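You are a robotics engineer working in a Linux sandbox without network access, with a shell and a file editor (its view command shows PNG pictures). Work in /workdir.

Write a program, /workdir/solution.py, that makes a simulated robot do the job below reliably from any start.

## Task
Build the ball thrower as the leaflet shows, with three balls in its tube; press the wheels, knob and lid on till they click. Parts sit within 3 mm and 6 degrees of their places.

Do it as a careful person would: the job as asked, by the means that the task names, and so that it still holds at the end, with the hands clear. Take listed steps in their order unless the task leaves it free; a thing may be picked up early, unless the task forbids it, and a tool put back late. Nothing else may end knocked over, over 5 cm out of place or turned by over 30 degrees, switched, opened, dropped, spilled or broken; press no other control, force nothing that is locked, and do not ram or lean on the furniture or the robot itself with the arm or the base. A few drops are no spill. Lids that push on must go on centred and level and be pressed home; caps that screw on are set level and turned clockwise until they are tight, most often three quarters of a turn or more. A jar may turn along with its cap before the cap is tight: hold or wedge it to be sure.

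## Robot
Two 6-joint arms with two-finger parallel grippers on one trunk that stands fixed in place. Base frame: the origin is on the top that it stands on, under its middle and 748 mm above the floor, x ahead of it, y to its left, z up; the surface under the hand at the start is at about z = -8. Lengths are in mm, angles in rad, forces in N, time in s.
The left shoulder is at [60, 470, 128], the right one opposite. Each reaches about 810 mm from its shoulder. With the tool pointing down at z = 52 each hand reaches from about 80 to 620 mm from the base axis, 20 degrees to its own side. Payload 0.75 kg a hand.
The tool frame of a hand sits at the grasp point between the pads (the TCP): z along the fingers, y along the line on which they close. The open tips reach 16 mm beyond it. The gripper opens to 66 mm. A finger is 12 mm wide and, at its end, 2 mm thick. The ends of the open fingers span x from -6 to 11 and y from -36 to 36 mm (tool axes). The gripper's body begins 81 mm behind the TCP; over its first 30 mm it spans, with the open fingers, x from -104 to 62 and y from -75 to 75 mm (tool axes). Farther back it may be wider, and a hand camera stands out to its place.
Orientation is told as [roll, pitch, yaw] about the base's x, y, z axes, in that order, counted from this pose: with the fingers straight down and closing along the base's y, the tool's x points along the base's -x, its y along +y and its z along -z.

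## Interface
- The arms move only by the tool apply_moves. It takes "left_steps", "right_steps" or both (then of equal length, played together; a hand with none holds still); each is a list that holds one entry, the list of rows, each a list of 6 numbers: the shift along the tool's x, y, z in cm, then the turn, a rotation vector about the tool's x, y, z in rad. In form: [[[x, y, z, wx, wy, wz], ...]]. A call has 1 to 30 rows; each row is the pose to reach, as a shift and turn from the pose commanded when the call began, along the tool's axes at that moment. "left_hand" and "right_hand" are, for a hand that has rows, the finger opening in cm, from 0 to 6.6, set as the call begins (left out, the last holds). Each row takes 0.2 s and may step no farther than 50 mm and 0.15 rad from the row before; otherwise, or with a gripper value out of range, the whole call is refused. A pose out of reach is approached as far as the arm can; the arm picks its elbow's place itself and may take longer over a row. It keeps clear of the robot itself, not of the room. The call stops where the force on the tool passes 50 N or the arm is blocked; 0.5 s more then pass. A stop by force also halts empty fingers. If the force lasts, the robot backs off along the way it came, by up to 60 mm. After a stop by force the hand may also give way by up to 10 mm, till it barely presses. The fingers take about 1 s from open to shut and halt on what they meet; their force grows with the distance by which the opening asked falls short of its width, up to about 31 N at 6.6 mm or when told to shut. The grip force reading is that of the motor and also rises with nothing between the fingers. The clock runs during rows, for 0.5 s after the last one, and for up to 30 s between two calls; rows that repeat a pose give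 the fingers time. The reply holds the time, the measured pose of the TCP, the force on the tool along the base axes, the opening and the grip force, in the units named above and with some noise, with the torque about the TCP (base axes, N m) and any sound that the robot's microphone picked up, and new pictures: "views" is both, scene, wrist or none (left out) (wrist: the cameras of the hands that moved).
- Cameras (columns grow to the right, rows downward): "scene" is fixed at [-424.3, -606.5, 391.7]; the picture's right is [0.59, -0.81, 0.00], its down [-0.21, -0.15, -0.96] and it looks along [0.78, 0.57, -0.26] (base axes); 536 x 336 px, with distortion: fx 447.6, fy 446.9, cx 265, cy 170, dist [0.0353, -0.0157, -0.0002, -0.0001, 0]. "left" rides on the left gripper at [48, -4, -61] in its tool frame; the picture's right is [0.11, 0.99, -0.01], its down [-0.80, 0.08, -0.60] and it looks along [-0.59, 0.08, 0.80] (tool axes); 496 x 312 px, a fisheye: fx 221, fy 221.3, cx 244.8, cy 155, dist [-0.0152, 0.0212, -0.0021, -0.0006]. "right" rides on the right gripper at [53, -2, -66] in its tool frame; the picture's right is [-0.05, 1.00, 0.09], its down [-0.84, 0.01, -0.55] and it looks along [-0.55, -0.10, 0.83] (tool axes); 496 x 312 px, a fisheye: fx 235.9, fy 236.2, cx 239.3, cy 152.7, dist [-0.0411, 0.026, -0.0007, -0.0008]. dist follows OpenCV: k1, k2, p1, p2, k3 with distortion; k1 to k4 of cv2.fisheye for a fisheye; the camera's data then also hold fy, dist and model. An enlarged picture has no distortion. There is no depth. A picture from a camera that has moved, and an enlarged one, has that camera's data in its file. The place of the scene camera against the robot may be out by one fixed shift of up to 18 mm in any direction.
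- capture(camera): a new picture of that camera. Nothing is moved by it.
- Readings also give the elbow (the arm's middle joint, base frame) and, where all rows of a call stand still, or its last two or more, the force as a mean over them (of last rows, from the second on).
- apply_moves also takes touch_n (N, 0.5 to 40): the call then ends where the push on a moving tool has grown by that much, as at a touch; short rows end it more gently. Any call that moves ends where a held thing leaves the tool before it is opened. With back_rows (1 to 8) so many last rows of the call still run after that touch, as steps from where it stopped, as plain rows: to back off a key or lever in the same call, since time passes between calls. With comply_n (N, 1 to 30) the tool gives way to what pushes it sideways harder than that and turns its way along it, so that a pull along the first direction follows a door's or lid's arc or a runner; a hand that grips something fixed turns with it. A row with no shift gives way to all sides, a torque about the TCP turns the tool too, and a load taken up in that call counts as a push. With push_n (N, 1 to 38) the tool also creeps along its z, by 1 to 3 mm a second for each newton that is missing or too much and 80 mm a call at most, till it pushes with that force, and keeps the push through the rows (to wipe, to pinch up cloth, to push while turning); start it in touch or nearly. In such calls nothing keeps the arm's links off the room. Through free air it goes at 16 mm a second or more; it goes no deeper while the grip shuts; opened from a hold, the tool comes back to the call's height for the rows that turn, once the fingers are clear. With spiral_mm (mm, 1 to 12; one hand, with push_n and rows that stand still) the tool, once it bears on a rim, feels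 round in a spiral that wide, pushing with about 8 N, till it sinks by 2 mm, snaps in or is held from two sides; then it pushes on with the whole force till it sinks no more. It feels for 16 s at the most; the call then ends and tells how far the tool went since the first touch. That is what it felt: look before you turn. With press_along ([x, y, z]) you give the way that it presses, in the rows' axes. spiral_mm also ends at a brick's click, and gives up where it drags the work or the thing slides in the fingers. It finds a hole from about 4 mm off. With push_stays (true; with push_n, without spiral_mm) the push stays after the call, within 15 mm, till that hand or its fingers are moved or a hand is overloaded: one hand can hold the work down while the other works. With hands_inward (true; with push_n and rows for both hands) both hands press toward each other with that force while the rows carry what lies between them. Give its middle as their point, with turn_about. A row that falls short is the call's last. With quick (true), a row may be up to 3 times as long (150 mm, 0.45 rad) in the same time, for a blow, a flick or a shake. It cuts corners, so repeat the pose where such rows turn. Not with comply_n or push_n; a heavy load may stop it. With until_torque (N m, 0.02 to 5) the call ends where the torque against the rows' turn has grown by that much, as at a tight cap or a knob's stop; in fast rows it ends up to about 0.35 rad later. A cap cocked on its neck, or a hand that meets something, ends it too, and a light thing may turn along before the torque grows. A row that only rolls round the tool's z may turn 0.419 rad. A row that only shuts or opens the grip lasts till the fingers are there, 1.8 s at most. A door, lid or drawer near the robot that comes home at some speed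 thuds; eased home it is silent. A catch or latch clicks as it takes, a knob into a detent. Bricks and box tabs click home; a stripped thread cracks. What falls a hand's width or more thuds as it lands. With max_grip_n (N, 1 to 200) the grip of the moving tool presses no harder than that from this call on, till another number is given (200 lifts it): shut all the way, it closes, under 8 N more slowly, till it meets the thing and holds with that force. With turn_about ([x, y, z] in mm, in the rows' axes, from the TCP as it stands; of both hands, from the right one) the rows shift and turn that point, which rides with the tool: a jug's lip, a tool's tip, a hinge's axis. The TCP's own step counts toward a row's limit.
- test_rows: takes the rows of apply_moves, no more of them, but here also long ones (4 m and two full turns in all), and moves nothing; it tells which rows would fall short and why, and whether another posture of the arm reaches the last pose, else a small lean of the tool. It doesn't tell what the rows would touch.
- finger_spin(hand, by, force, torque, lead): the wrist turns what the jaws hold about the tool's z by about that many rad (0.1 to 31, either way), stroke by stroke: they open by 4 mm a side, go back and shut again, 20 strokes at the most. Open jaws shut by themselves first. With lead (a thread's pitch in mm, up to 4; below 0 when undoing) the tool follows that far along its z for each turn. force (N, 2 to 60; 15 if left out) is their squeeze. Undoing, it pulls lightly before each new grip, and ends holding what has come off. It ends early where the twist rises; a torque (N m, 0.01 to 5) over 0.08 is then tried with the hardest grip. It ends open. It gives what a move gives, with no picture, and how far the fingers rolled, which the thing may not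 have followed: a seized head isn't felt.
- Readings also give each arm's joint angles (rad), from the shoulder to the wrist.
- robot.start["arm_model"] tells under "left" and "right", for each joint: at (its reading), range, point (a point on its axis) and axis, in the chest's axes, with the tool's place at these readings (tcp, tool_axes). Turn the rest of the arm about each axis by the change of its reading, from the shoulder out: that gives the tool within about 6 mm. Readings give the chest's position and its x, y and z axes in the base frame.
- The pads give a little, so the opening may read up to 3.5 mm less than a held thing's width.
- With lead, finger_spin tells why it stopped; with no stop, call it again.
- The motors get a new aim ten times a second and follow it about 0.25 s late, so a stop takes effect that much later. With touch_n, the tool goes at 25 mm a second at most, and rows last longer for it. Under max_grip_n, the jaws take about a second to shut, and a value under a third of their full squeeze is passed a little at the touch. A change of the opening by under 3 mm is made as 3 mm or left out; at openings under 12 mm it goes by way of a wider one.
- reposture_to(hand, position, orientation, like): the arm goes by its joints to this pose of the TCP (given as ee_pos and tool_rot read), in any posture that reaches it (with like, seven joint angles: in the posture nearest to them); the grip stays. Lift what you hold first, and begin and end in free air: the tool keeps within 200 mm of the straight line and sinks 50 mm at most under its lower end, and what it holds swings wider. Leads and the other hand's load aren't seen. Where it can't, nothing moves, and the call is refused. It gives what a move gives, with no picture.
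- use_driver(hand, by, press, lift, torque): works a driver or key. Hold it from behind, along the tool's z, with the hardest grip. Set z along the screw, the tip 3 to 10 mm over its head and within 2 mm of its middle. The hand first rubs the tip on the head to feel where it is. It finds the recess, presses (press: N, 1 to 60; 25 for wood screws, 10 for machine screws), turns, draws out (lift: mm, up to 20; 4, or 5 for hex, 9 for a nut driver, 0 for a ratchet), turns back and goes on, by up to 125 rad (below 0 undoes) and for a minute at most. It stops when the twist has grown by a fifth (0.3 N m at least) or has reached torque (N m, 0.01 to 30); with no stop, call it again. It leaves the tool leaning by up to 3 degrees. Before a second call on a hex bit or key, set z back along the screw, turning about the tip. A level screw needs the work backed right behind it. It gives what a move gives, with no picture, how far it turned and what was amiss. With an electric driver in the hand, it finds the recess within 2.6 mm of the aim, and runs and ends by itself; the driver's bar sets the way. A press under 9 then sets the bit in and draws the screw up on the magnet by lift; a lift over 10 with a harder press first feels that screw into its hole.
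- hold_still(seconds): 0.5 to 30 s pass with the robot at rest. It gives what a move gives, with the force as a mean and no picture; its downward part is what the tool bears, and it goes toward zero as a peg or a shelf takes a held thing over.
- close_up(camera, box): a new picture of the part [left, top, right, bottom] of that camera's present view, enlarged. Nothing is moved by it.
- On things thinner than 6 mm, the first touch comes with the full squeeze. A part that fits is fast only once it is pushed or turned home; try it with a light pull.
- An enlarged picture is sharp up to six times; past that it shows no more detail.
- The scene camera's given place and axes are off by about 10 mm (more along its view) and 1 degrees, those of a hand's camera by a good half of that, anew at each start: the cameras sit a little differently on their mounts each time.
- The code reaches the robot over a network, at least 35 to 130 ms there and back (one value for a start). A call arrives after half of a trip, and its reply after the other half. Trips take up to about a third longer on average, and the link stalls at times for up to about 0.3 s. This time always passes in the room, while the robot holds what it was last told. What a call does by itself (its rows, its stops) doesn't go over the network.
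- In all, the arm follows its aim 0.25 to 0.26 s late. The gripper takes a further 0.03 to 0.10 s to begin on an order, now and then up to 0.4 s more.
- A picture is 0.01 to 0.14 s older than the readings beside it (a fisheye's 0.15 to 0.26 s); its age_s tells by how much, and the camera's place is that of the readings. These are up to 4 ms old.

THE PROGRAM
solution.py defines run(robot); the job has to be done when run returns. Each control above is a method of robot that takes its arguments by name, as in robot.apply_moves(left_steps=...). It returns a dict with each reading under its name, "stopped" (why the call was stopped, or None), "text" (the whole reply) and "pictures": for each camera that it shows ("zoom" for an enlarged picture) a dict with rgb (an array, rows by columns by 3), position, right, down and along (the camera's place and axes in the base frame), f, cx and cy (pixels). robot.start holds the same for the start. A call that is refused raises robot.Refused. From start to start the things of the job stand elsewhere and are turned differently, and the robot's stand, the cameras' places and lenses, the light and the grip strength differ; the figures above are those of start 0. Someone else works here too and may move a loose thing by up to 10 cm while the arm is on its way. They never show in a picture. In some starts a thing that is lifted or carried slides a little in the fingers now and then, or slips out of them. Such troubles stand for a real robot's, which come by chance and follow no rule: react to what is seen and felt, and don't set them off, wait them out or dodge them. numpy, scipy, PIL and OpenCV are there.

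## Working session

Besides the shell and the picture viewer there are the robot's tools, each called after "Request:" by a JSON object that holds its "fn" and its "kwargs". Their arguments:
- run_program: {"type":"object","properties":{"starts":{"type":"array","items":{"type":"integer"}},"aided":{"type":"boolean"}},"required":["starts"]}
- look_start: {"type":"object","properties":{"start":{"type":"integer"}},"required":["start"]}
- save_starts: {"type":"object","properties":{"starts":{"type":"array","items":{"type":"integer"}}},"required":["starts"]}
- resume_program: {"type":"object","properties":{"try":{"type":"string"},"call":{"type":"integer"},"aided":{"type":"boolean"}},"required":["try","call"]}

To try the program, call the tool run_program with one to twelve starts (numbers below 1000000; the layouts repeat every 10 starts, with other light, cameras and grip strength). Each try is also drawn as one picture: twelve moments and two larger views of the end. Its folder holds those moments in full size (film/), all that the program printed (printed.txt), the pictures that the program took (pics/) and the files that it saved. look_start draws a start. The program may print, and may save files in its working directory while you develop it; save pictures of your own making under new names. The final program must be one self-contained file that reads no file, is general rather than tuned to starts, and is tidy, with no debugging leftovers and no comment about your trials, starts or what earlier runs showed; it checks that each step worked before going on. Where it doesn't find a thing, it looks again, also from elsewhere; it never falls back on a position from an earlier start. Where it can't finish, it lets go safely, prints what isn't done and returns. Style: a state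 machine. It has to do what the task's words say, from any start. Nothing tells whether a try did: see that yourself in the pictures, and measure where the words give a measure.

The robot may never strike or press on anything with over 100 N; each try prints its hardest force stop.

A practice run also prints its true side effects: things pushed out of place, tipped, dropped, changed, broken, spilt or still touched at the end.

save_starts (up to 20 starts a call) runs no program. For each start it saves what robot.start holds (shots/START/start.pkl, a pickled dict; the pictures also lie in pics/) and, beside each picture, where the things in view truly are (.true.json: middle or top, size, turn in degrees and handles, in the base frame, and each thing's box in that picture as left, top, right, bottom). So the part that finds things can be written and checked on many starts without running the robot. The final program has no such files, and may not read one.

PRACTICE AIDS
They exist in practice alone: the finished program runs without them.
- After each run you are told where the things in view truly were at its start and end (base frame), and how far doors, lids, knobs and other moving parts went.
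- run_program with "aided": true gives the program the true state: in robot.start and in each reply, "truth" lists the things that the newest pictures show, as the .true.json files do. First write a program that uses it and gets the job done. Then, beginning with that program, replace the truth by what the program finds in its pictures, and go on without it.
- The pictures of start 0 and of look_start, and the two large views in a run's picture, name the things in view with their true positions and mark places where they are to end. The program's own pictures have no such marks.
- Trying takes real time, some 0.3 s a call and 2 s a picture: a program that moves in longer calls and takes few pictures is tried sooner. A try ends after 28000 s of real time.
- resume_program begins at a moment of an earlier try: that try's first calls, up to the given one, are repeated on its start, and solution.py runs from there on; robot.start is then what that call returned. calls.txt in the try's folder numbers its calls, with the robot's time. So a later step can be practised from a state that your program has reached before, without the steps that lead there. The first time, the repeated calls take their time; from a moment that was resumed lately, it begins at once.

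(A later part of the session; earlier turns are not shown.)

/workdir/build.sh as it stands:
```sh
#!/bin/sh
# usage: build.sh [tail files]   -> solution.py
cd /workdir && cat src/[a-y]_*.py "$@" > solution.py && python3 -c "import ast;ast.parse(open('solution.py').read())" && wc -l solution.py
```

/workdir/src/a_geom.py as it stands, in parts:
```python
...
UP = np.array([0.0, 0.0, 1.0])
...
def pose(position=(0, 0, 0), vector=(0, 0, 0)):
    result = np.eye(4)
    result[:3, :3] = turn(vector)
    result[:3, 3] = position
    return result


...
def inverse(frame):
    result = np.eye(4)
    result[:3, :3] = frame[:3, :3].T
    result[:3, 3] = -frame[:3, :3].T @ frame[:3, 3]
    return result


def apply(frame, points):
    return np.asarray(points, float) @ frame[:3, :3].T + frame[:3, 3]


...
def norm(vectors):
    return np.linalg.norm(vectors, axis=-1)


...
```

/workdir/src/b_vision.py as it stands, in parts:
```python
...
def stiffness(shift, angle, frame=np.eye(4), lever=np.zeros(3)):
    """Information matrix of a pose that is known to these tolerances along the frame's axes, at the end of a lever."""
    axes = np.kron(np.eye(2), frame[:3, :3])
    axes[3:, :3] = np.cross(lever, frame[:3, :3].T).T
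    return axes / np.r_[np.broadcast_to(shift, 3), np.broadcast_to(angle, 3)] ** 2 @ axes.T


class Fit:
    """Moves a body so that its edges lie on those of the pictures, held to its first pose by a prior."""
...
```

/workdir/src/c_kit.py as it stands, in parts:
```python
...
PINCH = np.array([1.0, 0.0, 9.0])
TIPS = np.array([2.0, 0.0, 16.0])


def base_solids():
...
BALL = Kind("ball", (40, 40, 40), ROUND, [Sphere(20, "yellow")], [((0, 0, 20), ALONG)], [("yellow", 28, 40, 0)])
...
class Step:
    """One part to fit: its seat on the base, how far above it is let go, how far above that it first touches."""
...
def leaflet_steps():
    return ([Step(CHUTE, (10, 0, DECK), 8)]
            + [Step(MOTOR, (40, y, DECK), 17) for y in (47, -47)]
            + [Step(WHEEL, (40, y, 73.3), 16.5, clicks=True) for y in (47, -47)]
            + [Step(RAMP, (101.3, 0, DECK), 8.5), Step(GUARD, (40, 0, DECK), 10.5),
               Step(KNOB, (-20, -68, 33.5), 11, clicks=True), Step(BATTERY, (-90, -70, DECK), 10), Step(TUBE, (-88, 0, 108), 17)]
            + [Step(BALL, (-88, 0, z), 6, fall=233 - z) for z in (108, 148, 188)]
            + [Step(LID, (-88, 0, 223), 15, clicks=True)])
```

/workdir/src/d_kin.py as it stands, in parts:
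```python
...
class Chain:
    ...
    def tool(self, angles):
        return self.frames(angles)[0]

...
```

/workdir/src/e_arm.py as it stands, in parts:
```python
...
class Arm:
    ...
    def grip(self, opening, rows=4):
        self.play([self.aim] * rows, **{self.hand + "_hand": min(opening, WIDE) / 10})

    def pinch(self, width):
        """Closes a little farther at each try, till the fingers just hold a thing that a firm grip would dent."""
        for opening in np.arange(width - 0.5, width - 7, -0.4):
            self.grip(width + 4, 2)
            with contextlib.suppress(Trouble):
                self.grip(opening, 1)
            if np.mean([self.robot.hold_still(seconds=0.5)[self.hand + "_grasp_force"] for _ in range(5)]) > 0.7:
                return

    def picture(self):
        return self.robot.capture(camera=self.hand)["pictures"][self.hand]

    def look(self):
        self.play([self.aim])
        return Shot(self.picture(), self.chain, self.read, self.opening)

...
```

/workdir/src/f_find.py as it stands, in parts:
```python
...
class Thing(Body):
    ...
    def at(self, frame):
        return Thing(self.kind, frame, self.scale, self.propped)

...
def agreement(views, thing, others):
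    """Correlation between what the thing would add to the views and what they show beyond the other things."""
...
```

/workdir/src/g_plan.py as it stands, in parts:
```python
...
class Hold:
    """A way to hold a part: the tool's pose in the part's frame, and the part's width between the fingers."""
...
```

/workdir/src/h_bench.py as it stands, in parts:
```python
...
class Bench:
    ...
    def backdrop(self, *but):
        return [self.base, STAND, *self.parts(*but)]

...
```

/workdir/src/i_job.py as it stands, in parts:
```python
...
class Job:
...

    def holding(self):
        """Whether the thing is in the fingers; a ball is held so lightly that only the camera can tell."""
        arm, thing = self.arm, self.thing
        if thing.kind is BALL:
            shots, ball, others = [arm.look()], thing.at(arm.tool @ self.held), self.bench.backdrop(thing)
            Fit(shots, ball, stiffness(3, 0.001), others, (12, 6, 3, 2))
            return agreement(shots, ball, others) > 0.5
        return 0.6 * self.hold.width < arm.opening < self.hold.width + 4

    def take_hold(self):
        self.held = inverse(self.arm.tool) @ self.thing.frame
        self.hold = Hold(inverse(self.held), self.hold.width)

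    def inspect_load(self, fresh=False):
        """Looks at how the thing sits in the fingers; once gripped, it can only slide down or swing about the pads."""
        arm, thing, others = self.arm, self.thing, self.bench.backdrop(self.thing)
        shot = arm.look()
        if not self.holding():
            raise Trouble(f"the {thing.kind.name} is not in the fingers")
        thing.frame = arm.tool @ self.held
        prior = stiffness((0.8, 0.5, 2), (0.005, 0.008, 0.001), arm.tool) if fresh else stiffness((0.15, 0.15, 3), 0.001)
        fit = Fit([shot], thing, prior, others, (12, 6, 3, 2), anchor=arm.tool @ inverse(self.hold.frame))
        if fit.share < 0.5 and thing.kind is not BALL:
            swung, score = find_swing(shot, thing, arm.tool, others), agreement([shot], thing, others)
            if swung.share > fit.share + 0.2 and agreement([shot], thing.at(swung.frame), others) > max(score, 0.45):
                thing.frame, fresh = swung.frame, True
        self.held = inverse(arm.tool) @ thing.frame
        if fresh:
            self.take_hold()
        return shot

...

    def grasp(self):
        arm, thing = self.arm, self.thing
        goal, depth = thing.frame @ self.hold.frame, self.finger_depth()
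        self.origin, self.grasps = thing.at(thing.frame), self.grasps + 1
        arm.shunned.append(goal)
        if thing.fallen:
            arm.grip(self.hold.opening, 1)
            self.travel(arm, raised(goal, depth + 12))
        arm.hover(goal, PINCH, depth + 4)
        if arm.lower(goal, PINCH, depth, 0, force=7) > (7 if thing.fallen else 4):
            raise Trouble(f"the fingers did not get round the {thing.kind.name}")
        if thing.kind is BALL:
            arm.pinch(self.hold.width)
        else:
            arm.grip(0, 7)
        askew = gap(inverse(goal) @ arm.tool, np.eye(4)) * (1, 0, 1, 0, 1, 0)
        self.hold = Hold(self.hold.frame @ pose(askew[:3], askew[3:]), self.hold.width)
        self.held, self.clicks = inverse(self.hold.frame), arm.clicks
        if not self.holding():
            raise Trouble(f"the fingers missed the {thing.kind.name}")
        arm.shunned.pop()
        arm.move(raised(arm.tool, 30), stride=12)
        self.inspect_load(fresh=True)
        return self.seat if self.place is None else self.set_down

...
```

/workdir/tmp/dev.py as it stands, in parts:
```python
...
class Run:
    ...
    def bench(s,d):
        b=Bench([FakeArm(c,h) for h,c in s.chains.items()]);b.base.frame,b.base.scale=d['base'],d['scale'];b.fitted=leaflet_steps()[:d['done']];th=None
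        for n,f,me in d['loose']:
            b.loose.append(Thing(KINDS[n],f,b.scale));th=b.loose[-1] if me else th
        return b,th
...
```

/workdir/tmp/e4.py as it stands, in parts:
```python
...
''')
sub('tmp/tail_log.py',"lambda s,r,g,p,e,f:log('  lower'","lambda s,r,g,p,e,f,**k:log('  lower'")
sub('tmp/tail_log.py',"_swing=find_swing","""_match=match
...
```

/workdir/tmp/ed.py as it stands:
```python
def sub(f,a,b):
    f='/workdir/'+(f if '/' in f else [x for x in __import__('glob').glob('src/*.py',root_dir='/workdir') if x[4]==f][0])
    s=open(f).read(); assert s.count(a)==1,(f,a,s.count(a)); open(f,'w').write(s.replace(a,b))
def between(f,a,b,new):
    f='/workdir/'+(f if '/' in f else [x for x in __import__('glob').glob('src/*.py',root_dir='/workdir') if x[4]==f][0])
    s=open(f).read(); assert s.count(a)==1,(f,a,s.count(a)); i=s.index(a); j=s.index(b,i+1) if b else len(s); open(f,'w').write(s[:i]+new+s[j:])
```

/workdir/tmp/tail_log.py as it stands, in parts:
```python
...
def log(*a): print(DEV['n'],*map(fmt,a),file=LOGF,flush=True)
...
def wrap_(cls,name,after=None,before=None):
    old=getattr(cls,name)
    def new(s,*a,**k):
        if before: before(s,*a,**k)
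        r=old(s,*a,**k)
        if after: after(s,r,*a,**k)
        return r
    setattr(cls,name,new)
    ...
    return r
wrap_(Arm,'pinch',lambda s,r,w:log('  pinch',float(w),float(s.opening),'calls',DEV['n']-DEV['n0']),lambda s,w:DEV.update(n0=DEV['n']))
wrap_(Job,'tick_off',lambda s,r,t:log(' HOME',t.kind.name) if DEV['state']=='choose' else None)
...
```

```bash
cd /workdir && for s in 95 92 96 90; do echo == $s; cat runs/037_start$s/exp.txt | cut -c1-150; done
```

```text
== 95
z -3 D 37.1 above 1.1 load 2.1 [.2 -.2 -1.9] [37.0, 37.0, 37.0]
0.0 -0.0/0.38 [5.0 .6 25]
0.5 -0.0/0.20 [2.1 -1.2 7.2] [1.6 -.8 7.0] [37.0, 37.0, 37.0]
1.0 0.7/0.91 [6.5 -.4 4.0] [6.5 -.5 4.2] [37.0, 37.0, 37.0]
1.5 1.1/0.05 [1.0 -1.2 3.5] [1.1 -1.3 3.5] [37.0, 37.0, 37.0]
2.0 1.8/0.74 [-2.4 -.7 1.5] [-2.4 -.6 1.6] [37.0, 37.0, 37.0]
2.5 1.8/0.41 [.3 -.8 1.5] [-.6 -1.0 2.0] [37.0, 37.0, 37.0]
3.0 2.9/0.49 [-1.3 -.6 .5] [-1.6 -1.4 -.2] [37.0, 37.0, 37.0]
3.5 3.6/0.66 [-.6 -1.0 -1.4] [-.7 -.5 -.8] [37.0, 37.0, 37.0]
4.0 2.9/0.08 [5.7 -2.8 28]
4.5 4.3/0.62 [-3.7 -.2 1.7] [-3.6 -.7 2.5] [37.0, 37.0, 37.0]
z 9 D 37.1 above 1.5 load 1.2 [1.1 -.6 10.1] [37.0, 37.0, 37.0]
0.0 0.4/0.40 [-1.0 -.2 -1.9] [-1.2 -.7 -2.0] [37.0, 37.0, 37.0]
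0.5 0.4/0.36 [-.0 -.8 -2.2] [-.3 -.6 -2.7] [37.0, 37.0, 37.0]
1.0 1.1/0.28 [1.6 -1.1 -3.0] [1.0 -.7 -3.0] [37.0, 37.0, 37.0]
== 92
z -3 D 38.1 above 0.1 load 2.2 [4.6 .6 -5.9] [38.0, 38.0, 38.0]
0.0 0.1/0.31 [.7 -2.0 8.5] [.9 -2.0 8.1] [38.0, 38.0, 38.0]
0.5 -0.3/0.47 [.2 -1.2 10.3] [-.1 -2.0 10.0] [38.0, 38.0, 38.0]
1.0 0.9/0.29 [.6 -2.2 5.5] [.4 -2.1 5.8] [38.0, 38.0, 38.0]
1.5 0.9/0.14 [4.1 -.7 28]
2.0 1.7/0.28 [2.3 -1.7 4.5] [2.3 -2.2 4.2] [38.0, 38.0, 38.0]
2.5 2.5/0.54 [3.6 -2.2 3.3] [3.5 -2.4 2.9] [38.0, 38.0, 38.0]
3.0 2.5/0.61 [2.7 -1.7 3.3] [3.3 -2.0 3.7] [38.0, 38.0, 38.0]
3.5 3.7/0.49 [4.7 -1.6 .1] [4.7 -1.7 -.2] [38.0, 38.0, 38.0]
4.0 3.7/0.24 [3.8 -1.6 -.6] [3.6 -1.5 .1] [38.0, 38.0, 38.0]
z 9 D 38.1 above 1.5 load 2.3 [1.9 -1.7 7.9] [38.0, 38.0, 38.0]
0.0 -0.3/0.05 [2.8 -.7 25]
0.5 0.5/0.25 [.8 -.7 -1.5] [.3 -.2 -2.2] [38.0, 38.0, 38.0]
1.0 1.3/0.28 [2.8 -.1 -2.2] [2.2 .1 -2.4] [38.0, 38.0, 38.0]
1.5 1.8/1.34 [-.1 -.2 -1.9] [.3 -.1 -2.1] [38.0, 38.0, 38.0]
== 96
z -3 D 38.2 above 0.3 load 1.3 [7.2 1.0 -5.9] [38.0, 38.0, 38.0]
0.0 0.2/0.03 [-2.2 -.8 6.7] [-1.9 -.6 7.0] [38.0, 38.0, 38.0]
0.5 0.3/0.06 [-2.4 -1.1 6.8] [-1.8 -1.5 6.3] [38.0, 38.0, 38.0]
1.0 1.2/0.08 [.4 -.8 4.6] [-.1 -.8 4.8] [38.0, 38.0, 38.0]
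1.5 1.2/0.08 [-1.0 -1.5 4.3] [-1.6 -1.4 4.2] [38.0, 38.0, 38.0]
2.0 1.8/1.26 [-.4 -.6 2.4] [-.3 -1.3 2.7] [38.0, 38.0, 38.0]
z 9 D 38.2 above 0.9 load 1.7 [4.5 .0 7.1] [38.0, 38.0, 38.0]
0.0 0.1/0.25 [-.7 .1 -1.3] [-.6 .0 -2.1] [38.0, 38.0, 38.0]
0.5 0.1/0.47 [2.6 -.1 -.2] [2.7 -.3 -.8] [38.0, 38.0, 38.0]
1.0 2.8/1.84 [2.6 -.4 -1.4] [1.8 .1 -1.6] [38.0, 38.0, 38.0]
== 90
z -3 D 42.6 above 1.5 load 0.8 [4.0 4.4 -.9] [43.0, 43.0, 43.0]
0.0 -0.4/0.08 [3.1 .4 27]
0.5 0.5/0.08 [.7 -.4 3.6] [-.1 -.3 3.7] [43.0, 43.0, 43.0]
1.0 0.5/0.04 [.2 -.4 4.4] [-.1 -.4 4.1] [43.0, 43.0, 43.0]
1.5 1.7/0.08 [1.1 -.4 1.3] [1.6 .2 1.7] [43.0, 43.0, 43.0]
2.0 1.7/0.05 [.1 -.1 1.8] [-.3 -.0 2.4] [43.0, 43.0, 43.0]
2.5 2.6/0.06 [-1.8 -1.0 .3] [-2.1 -.8 -.1] [43.0, 43.0, 43.0]
3.0 2.6/0.04 [-1.0 -.1 -.2] [-.7 -.7 .3] [43.0, 43.0, 43.0]
3.5 3.5/0.26 [-.9 -.1 -3.0] [-.9 -.2 -2.7] [43.0, 43.0, 43.0]
4.0 4.0/1.42 [-.9 -1.0 -1.0] [-.6 -.0 -1.2] [43.0, 43.0, 43.0]
z 9 D 42.6 above 0.9 load 0.7 [6.6 2.2 11.0] [43.0, 43.0, 43.0]
0.0 0.0/0.22 [-.4 .8 -1.6] [-.0 1.0 -1.0] [43.0, 43.0, 43.0]
0.5 0.5/1.15 [-1.9 1.3 -1.2] [-1.7 1.3 -.8] [43.0, 43.0, 43.0]
```

```bash
cd /workdir && ls runs/037_start95 | head -20; cat runs/037_start95/printed.txt; grep -n "hand" runs/037_start95/calls.txt | head -5; wc -l runs/037_start95/calls.txt; sed -n 95,112p runs/037_start95/calls.txt | cut -c1-200; grep -h "== ball" runs/03[567]_*/log.txt | awk '{print $4,$6}' | sort | uniq -c;  grep "== ball" runs/037_*/log.txt
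```

```text
calls.txt
d0082_approach_ball.jpg
d0316_approach_ball.jpg
exp.txt
film
film.png
log.txt
pics
printed.txt
solution.py
502 runs/037_start95/calls.txt
95 176.3 s apply_moves
96 177.3 s apply_moves
97 178.4 s apply_moves
98 179.4 s apply_moves
99 180.4 s apply_moves
100 181.4 s apply_moves
101 182.3 s apply_moves
102 182.4 s capture
103 183.7 s apply_moves
104 185.0 s apply_moves
105 186.1 s hold_still
106 187.2 s hold_still
107 188.4 s hold_still
108 189.5 s hold_still
109 190.6 s hold_still
110 191.8 s hold_still
111 192.9 s hold_still
112 194.0 s hold_still
     69 left 0.12
      9 left 0.24
runs/037_start90/log.txt:74 == ball left  lean 0.12  t 165
runs/037_start90/log.txt:290 == ball left  lean 0.12  t 402
runs/037_start90/log.txt:359 == ball left  lean 0.12  t 470
runs/037_start92/log.txt:73 == ball left  lean 0.12  t 162
runs/037_start92/log.txt:291 == ball left  lean 0.12  t 476
runs/037_start92/log.txt:398 == ball left  lean 0.12  t 574
runs/037_start95/log.txt:74 == ball left  lean 0.24  t 167
runs/037_start95/log.txt:309 == ball left  lean 0.24  t 525
runs/037_start95/log.txt:398 == ball left  lean 0.24  t 618
runs/037_start96/log.txt:75 == ball left  lean 0.12  t 155
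runs/037_start96/log.txt:210 == ball left  lean 0.12  t 306
runs/037_start96/log.txt:300 == ball left  lean 0.12  t 398
```

```bash
cd /workdir && awk '$4=="hold_still" && prev!="hold_still"{printf "%s ", $1} {prev=$4}' runs/037_start95/calls.txt; echo; cat > solution.py <<'E'
def run(robot):
    robot.hold_still(seconds=0.5)
E
```

```text
105 131 161 190 219 248 277 306 335 361 416 445 474 
```

Request:
{"fn": "resume_program", "kwargs": {"try": "037_start95", "call": 309}}

```text
start 95: the program ran to its end; ended at 436 s after 1 calls; force stops 0; side effects: bt holder is still touched; bt ball1 is still touched; picture: runs/038_start95/film.png
truly, at the start (base frame, mm): thrower base middle [368.0, 1.0, 54.0], turned -91.0 degrees; white ball chute middle [100.0, 135.0, 14.0], turned -93.0 degrees; wheel motor middle [199.0, -110.0, 24.0], turned -79.0 degrees; wheel motor middle [129.0, -229.0, 24.0], turned -112.0 degrees; orange ramp middle [163.0, 358.0, 21.0], turned 165.0 degrees; red wheel guard middle [405.0, -261.0, 36.0], turned -13.0 degrees; battery pack middle [262.0, -256.0, 20.0], turned 8.0 degrees; clear feed tube middle [259.0, 337.0, 56.0], turned -113.0 degrees; yellow practice ball middle [488.0, 315.0, 23.0], turned -109.0 degrees; yellow practice ball middle [465.0, 247.0, 23.0], turned -109.0 degrees; yellow practice ball middle [442.0, 179.0, 23.0], turned -50.0 degrees; green throwing wheel middle [152.0, -177.0, 4.0], turned -74.0 degrees; green throwing wheel middle [326.0, -193.0, 4.0], turned -65.0 degrees; white speed knob middle [184.0, 129.0, 5.0], turned -68.0 degrees; blue tube lid middle [323.0, 317.0, 4.0], turned -131.0 degrees; ball holder middle [465.0, 247.0, 2.0], turned -109.0 degrees
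truly, at the end (base frame, mm): thrower base middle [368.0, 1.0, 54.0], turned -91.0 degrees; white ball chute middle [100.0, 135.0, 14.0], turned -93.0 degrees; wheel motor middle [199.0, -110.0, 24.0], turned -79.0 degrees; wheel motor middle [129.0, -229.0, 24.0], turned -112.0 degrees; orange ramp middle [163.0, 358.0, 21.0], turned 165.0 degrees; red wheel guard middle [405.0, -261.0, 36.0], turned -13.0 degrees; battery pack middle [262.0, -256.0, 20.0], turned 8.0 degrees; clear feed tube middle [259.0, 337.0, 56.0], turned -113.0 degrees; yellow practice ball middle [488.0, 313.0, 23.0], turned -109.0 degrees; yellow practice ball middle [467.0, 246.0, 24.0], turned -122.0 degrees; yellow practice ball middle [444.0, 176.0, 23.0], turned -49.0 degrees; green throwing wheel middle [152.0, -177.0, 4.0], turned -74.0 degrees; green throwing wheel middle [326.0, -193.0, 4.0], turned -65.0 degrees; white speed knob middle [184.0, 129.0, 5.0], turned -68.0 degrees; blue tube lid middle [323.0, 317.0, 4.0], turned -131.0 degrees; ball holder middle [466.0, 244.0, 2.0], turned -108.0 degrees
```

Request:
{"fn": "resume_program", "kwargs": {"try": "037_start95", "call": 390}}

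```text
start 95: the program ran to its end; ended at 537 s after 1 calls; force stops 0; side effects: bt ball1 broken; picture: runs/039_start95/film.png
truly, at the start (base frame, mm): thrower base middle [368.0, 1.0, 54.0], turned -91.0 degrees; white ball chute middle [100.0, 135.0, 14.0], turned -93.0 degrees; wheel motor middle [199.0, -110.0, 24.0], turned -79.0 degrees; wheel motor middle [129.0, -229.0, 24.0], turned -112.0 degrees; orange ramp middle [163.0, 358.0, 21.0], turned 165.0 degrees; red wheel guard middle [405.0, -261.0, 36.0], turned -13.0 degrees; battery pack middle [262.0, -256.0, 20.0], turned 8.0 degrees; clear feed tube middle [259.0, 337.0, 56.0], turned -113.0 degrees; yellow practice ball middle [488.0, 315.0, 23.0], turned -109.0 degrees; yellow practice ball middle [465.0, 247.0, 23.0], turned -109.0 degrees; yellow practice ball middle [442.0, 179.0, 23.0], turned -50.0 degrees; green throwing wheel middle [152.0, -177.0, 4.0], turned -74.0 degrees; green throwing wheel middle [326.0, -193.0, 4.0], turned -65.0 degrees; white speed knob middle [184.0, 129.0, 5.0], turned -68.0 degrees; blue tube lid middle [323.0, 317.0, 4.0], turned -131.0 degrees; ball holder middle [465.0, 247.0, 2.0], turned -109.0 degrees
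truly, at the end (base frame, mm): thrower base middle [368.0, 1.0, 54.0], turned -91.0 degrees; white ball chute middle [100.0, 135.0, 14.0], turned -93.0 degrees; wheel motor middle [199.0, -110.0, 24.0], turned -79.0 degrees; wheel motor middle [129.0, -229.0, 24.0], turned -112.0 degrees; orange ramp middle [163.0, 358.0, 21.0], turned 165.0 degrees; red wheel guard middle [405.0, -261.0, 36.0], turned -13.0 degrees; battery pack middle [262.0, -256.0, 20.0], turned 8.0 degrees; clear feed tube middle [259.0, 337.0, 56.0], turned -113.0 degrees; yellow practice ball middle [492.0, 321.0, 23.0], turned -109.0 degrees; yellow practice ball middle [470.0, 253.0, 22.0], turned -76.0 degrees; yellow practice ball middle [448.0, 184.0, 23.0], turned -49.0 degrees; green throwing wheel middle [152.0, -177.0, 4.0], turned -74.0 degrees; green throwing wheel middle [326.0, -193.0, 4.0], turned -65.0 degrees; white speed knob middle [184.0, 129.0, 5.0], turned -68.0 degrees; blue tube lid middle [323.0, 317.0, 4.0], turned -131.0 degrees; ball holder middle [470.0, 253.0, 2.0], turned -108.0 degrees
```

```bash
cd /workdir && cp -r src old/src_v7 && cat > tmp/e6.py <<'E'
from ed import *
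between('e','    def pinch(self, width):','    def picture(self):','''    def close_gently(self, opening):
        """Closes to an exact opening; a light touch on the way may be told as a loss, which the camera has to judge."""
        self.grip(opening + 5.5, 2)
        with contextlib.suppress(Trouble):
            self.grip(opening, 1)

''')
sub('c','Step(BALL, (-88, 0, z), 6, fall=233 - z)','Step(BALL, (-88, 0, z), 6, fall=244 - z)')
sub('c','TIPS = np.array([2.0, 0.0, 16.0])\n','TIPS = np.array([2.0, 0.0, 16.0])\nCRADLE = np.array([1.0, 0.0, -3.0])\n')
between('i','    def holding(self):','    def take_hold(self):','''    def holding(self):
        """Whether the thing is in the fingers; a ball lies loose between them, so the camera has to follow it."""
        arm, thing = self.arm, self.thing
        if thing.kind is not BALL:
            return 0.6 * self.hold.width < arm.opening < self.hold.width + 4
        shots, ball, others = [arm.look()], thing.at(arm.tool @ self.held), self.bench.backdrop(thing)
        Fit(shots, ball, stiffness((4, 1, 4), 0.001, arm.tool), others, (20, 12, 6, 3, 2))
        if agreement(shots, ball, others) < 0.5 or norm(ball.middle - apply(arm.tool, CRADLE)) > 16:
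            return False
        self.held = inverse(arm.tool) @ ball.frame
        return True

''')
sub('i','''        thing.frame = arm.tool @ self.held
        prior = stiffness((0.8''','''        thing.frame = arm.tool @ self.held
        if thing.kind is BALL:
            return shot
        prior = stiffness((0.8''')
sub('i','if fit.share < 0.5 and thing.kind is not BALL:','if fit.share < 0.5:')
sub('i','''    def grasp(self):
        arm, thing = self.arm, self.thing
''','''    def grasp(self):
        """A hollow ball must not be squeezed: the pads close below its middle and it rests on their backs."""
        arm, thing = self.arm, self.thing
        if thing.kind is BALL:
            self.hold = Hold(self.hold.frame @ pose(PINCH - CRADLE), self.hold.width)
''')
sub('i','arm.pinch(self.hold.width)','arm.close_gently(self.hold.width - 1.4 - 0.3 * min(self.grasps, 4))')
sub('tmp/tail_log.py',"wrap_(Arm,'pinch',lambda s,r,w:log('  pinch',float(w),float(s.opening),'calls',DEV['n']-DEV['n0']),lambda s,w:DEV.update(n0=DEV['n']))",
"""wrap_(Arm,'close_gently',lambda s,r,w:log('  cradle %.1f %.1f'%(w,s.opening),'F',s.reply[s.hand+'_grasp_force']))
def _holding(s,r):
    if s.thing.kind is BALL:
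        tr=[t for t in DEV['last'].get('truth') or [] if 'practice' in t['name']]
        log('  HOLDBALL',DEV['state'],r,apply(s.held,UP*20*s.thing.scale),*([apply(inverse(s.arm.tool),min(tr,key=lambda t:norm(t['centre']-s.arm.tool[:3,3]))['centre'])] if tr else []))
wrap_(Job,'holding',_holding)""")
E
cd tmp && python3 e6.py && cd .. && ./build.sh tmp/tail_log.py; cat tmp/mkresume.py; cat tmp/sum.py
```

```text
2028 solution.py
"""mkresume.py run:call [run:call ...] > tmp/tail_res.py ; the state is chosen by the nearest hand readings; use after tail_log"""
import sys,pickle,base64,zlib,numpy as np,re
out=[]
for a in sys.argv[1:]:
    run,call=a.split(':');call=int(call)
    S,st=pickle.load(open(f'/workdir/runs/{run}/log.pkl','rb'))
    d=[s for s in S if s['n']<=call and s['loose']][-1]
    t=float([l for l in open(f'/workdir/runs/{run}/calls.txt') if l.split()[0]==str(call)][0].split()[1])
    mounts={h:[s for s in S if s['hand']==h][-1] for h in('left','right')}
    st={k:v for k,v in st.items() if k not in('text','truth')};st['pictures']={h:{**p,'rgb':np.zeros((4,4,3))} for h,p in st['pictures'].items()}
    out.append(dict(t=t,start=st,chains={h:(m['offsets'],m['mount']) for h,m in mounts.items()},**{k:d[k] for k in('base','scale','done','loose')}))
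print(f'''

import base64,zlib
SAVED=pickle.loads(zlib.decompress(base64.b64decode({base64.b64encode(zlib.compress(pickle.dumps(out)))!r})))
def restore(robot):
    d=min(SAVED,key=lambda d:abs(d['t']-robot.start['t']));spy=Spy(robot);now=robot.start;spy.start=d['start'];job=Job(spy);DEV['t0']=time.time();DEV['job']=job
    for arm in job.arms:
        arm.chain.offsets,arm.chain.mount=d['chains'][arm.hand]
        if arm.hand+'_ee_pos' not in now: now=robot.hold_still(seconds=0.5)
        arm.note(now);arm.restart()
    b=job.bench;b.base.frame,b.base.scale=d['base'],d['scale'];b.fitted,job.todo=job.todo[:d['done']],job.todo[d['done']:]
    K={{k.name:k for k in(CHUTE,MOTOR,WHEEL,RAMP,GUARD,KNOB,BATTERY,TUBE,BALL,LID,HOLDER)}}
    for n,f,me in d['loose']:
        b.loose.append(Thing(K[n],f,b.scale))
        if me: job.thing=b.loose[-1]
    job.calibrated,job.rounds,job.mislaid=True,1,job.step.kind is not BALL
    return job
def run(robot):
    job=restore(robot)
    try: job.run()
    finally: pickle.dump((DEV['shots'],job.robot.start),open('log.pkl','wb'));log('END',time.time()-DEV['t0'])
''')
import sys,glob,re
for d in sorted(sum([glob.glob(f'/workdir/runs/{a}*') for a in sys.argv[1:]],[]),key=lambda s:(len(s),s)):
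    out=[];L=open(d+'/log.txt').read().split('\n')
    for l in L:
        w=l.split()
        if len(w)>2 and w[1]=='==': out.append([{'ball':'o'}.get(w[2],w[2][:2])+('>' if 'relay' in l else ''),-1,''])
        elif out and ' lower ' in l and not re.search(r'entry (2.0|30|8.0) ',l): out[-1][1]+=1
        elif out and 'Trouble' in l: out[-1][2]+='!%s'%w[0]+''.join(c for k,c in(('left the tool','S'),('not where','M'),('reach','R'),('go in','G'),('swung','W'),('sit in','P'),('click','C'),('was found','N'),('force','F')) if k in l)
        elif out and ' work ' in l and float(w[2])>1.5: out[-1][2]+='w'+'x'*('False' in l)
        elif out and 'DROP' in l: out[-1][2]+='d'
        elif out and 'SKIP' in l: out[-1][2]+='SKIP'
        elif out and 'any more' in l: out[-1][2]+='AUDIT'+w[4]
        elif out and 'SWING' in l: out[-1][2]+='~'
    out=[o for o,p in zip(out,[['','','']]+out) if not('!' in p[2] and o[1]<0 and not o[2])]
    print(d.split('start')[1],' '.join(f'{a}{b if b>1 else ""}{c}' for a,b,c in out),L[-2].split()[-1])
```

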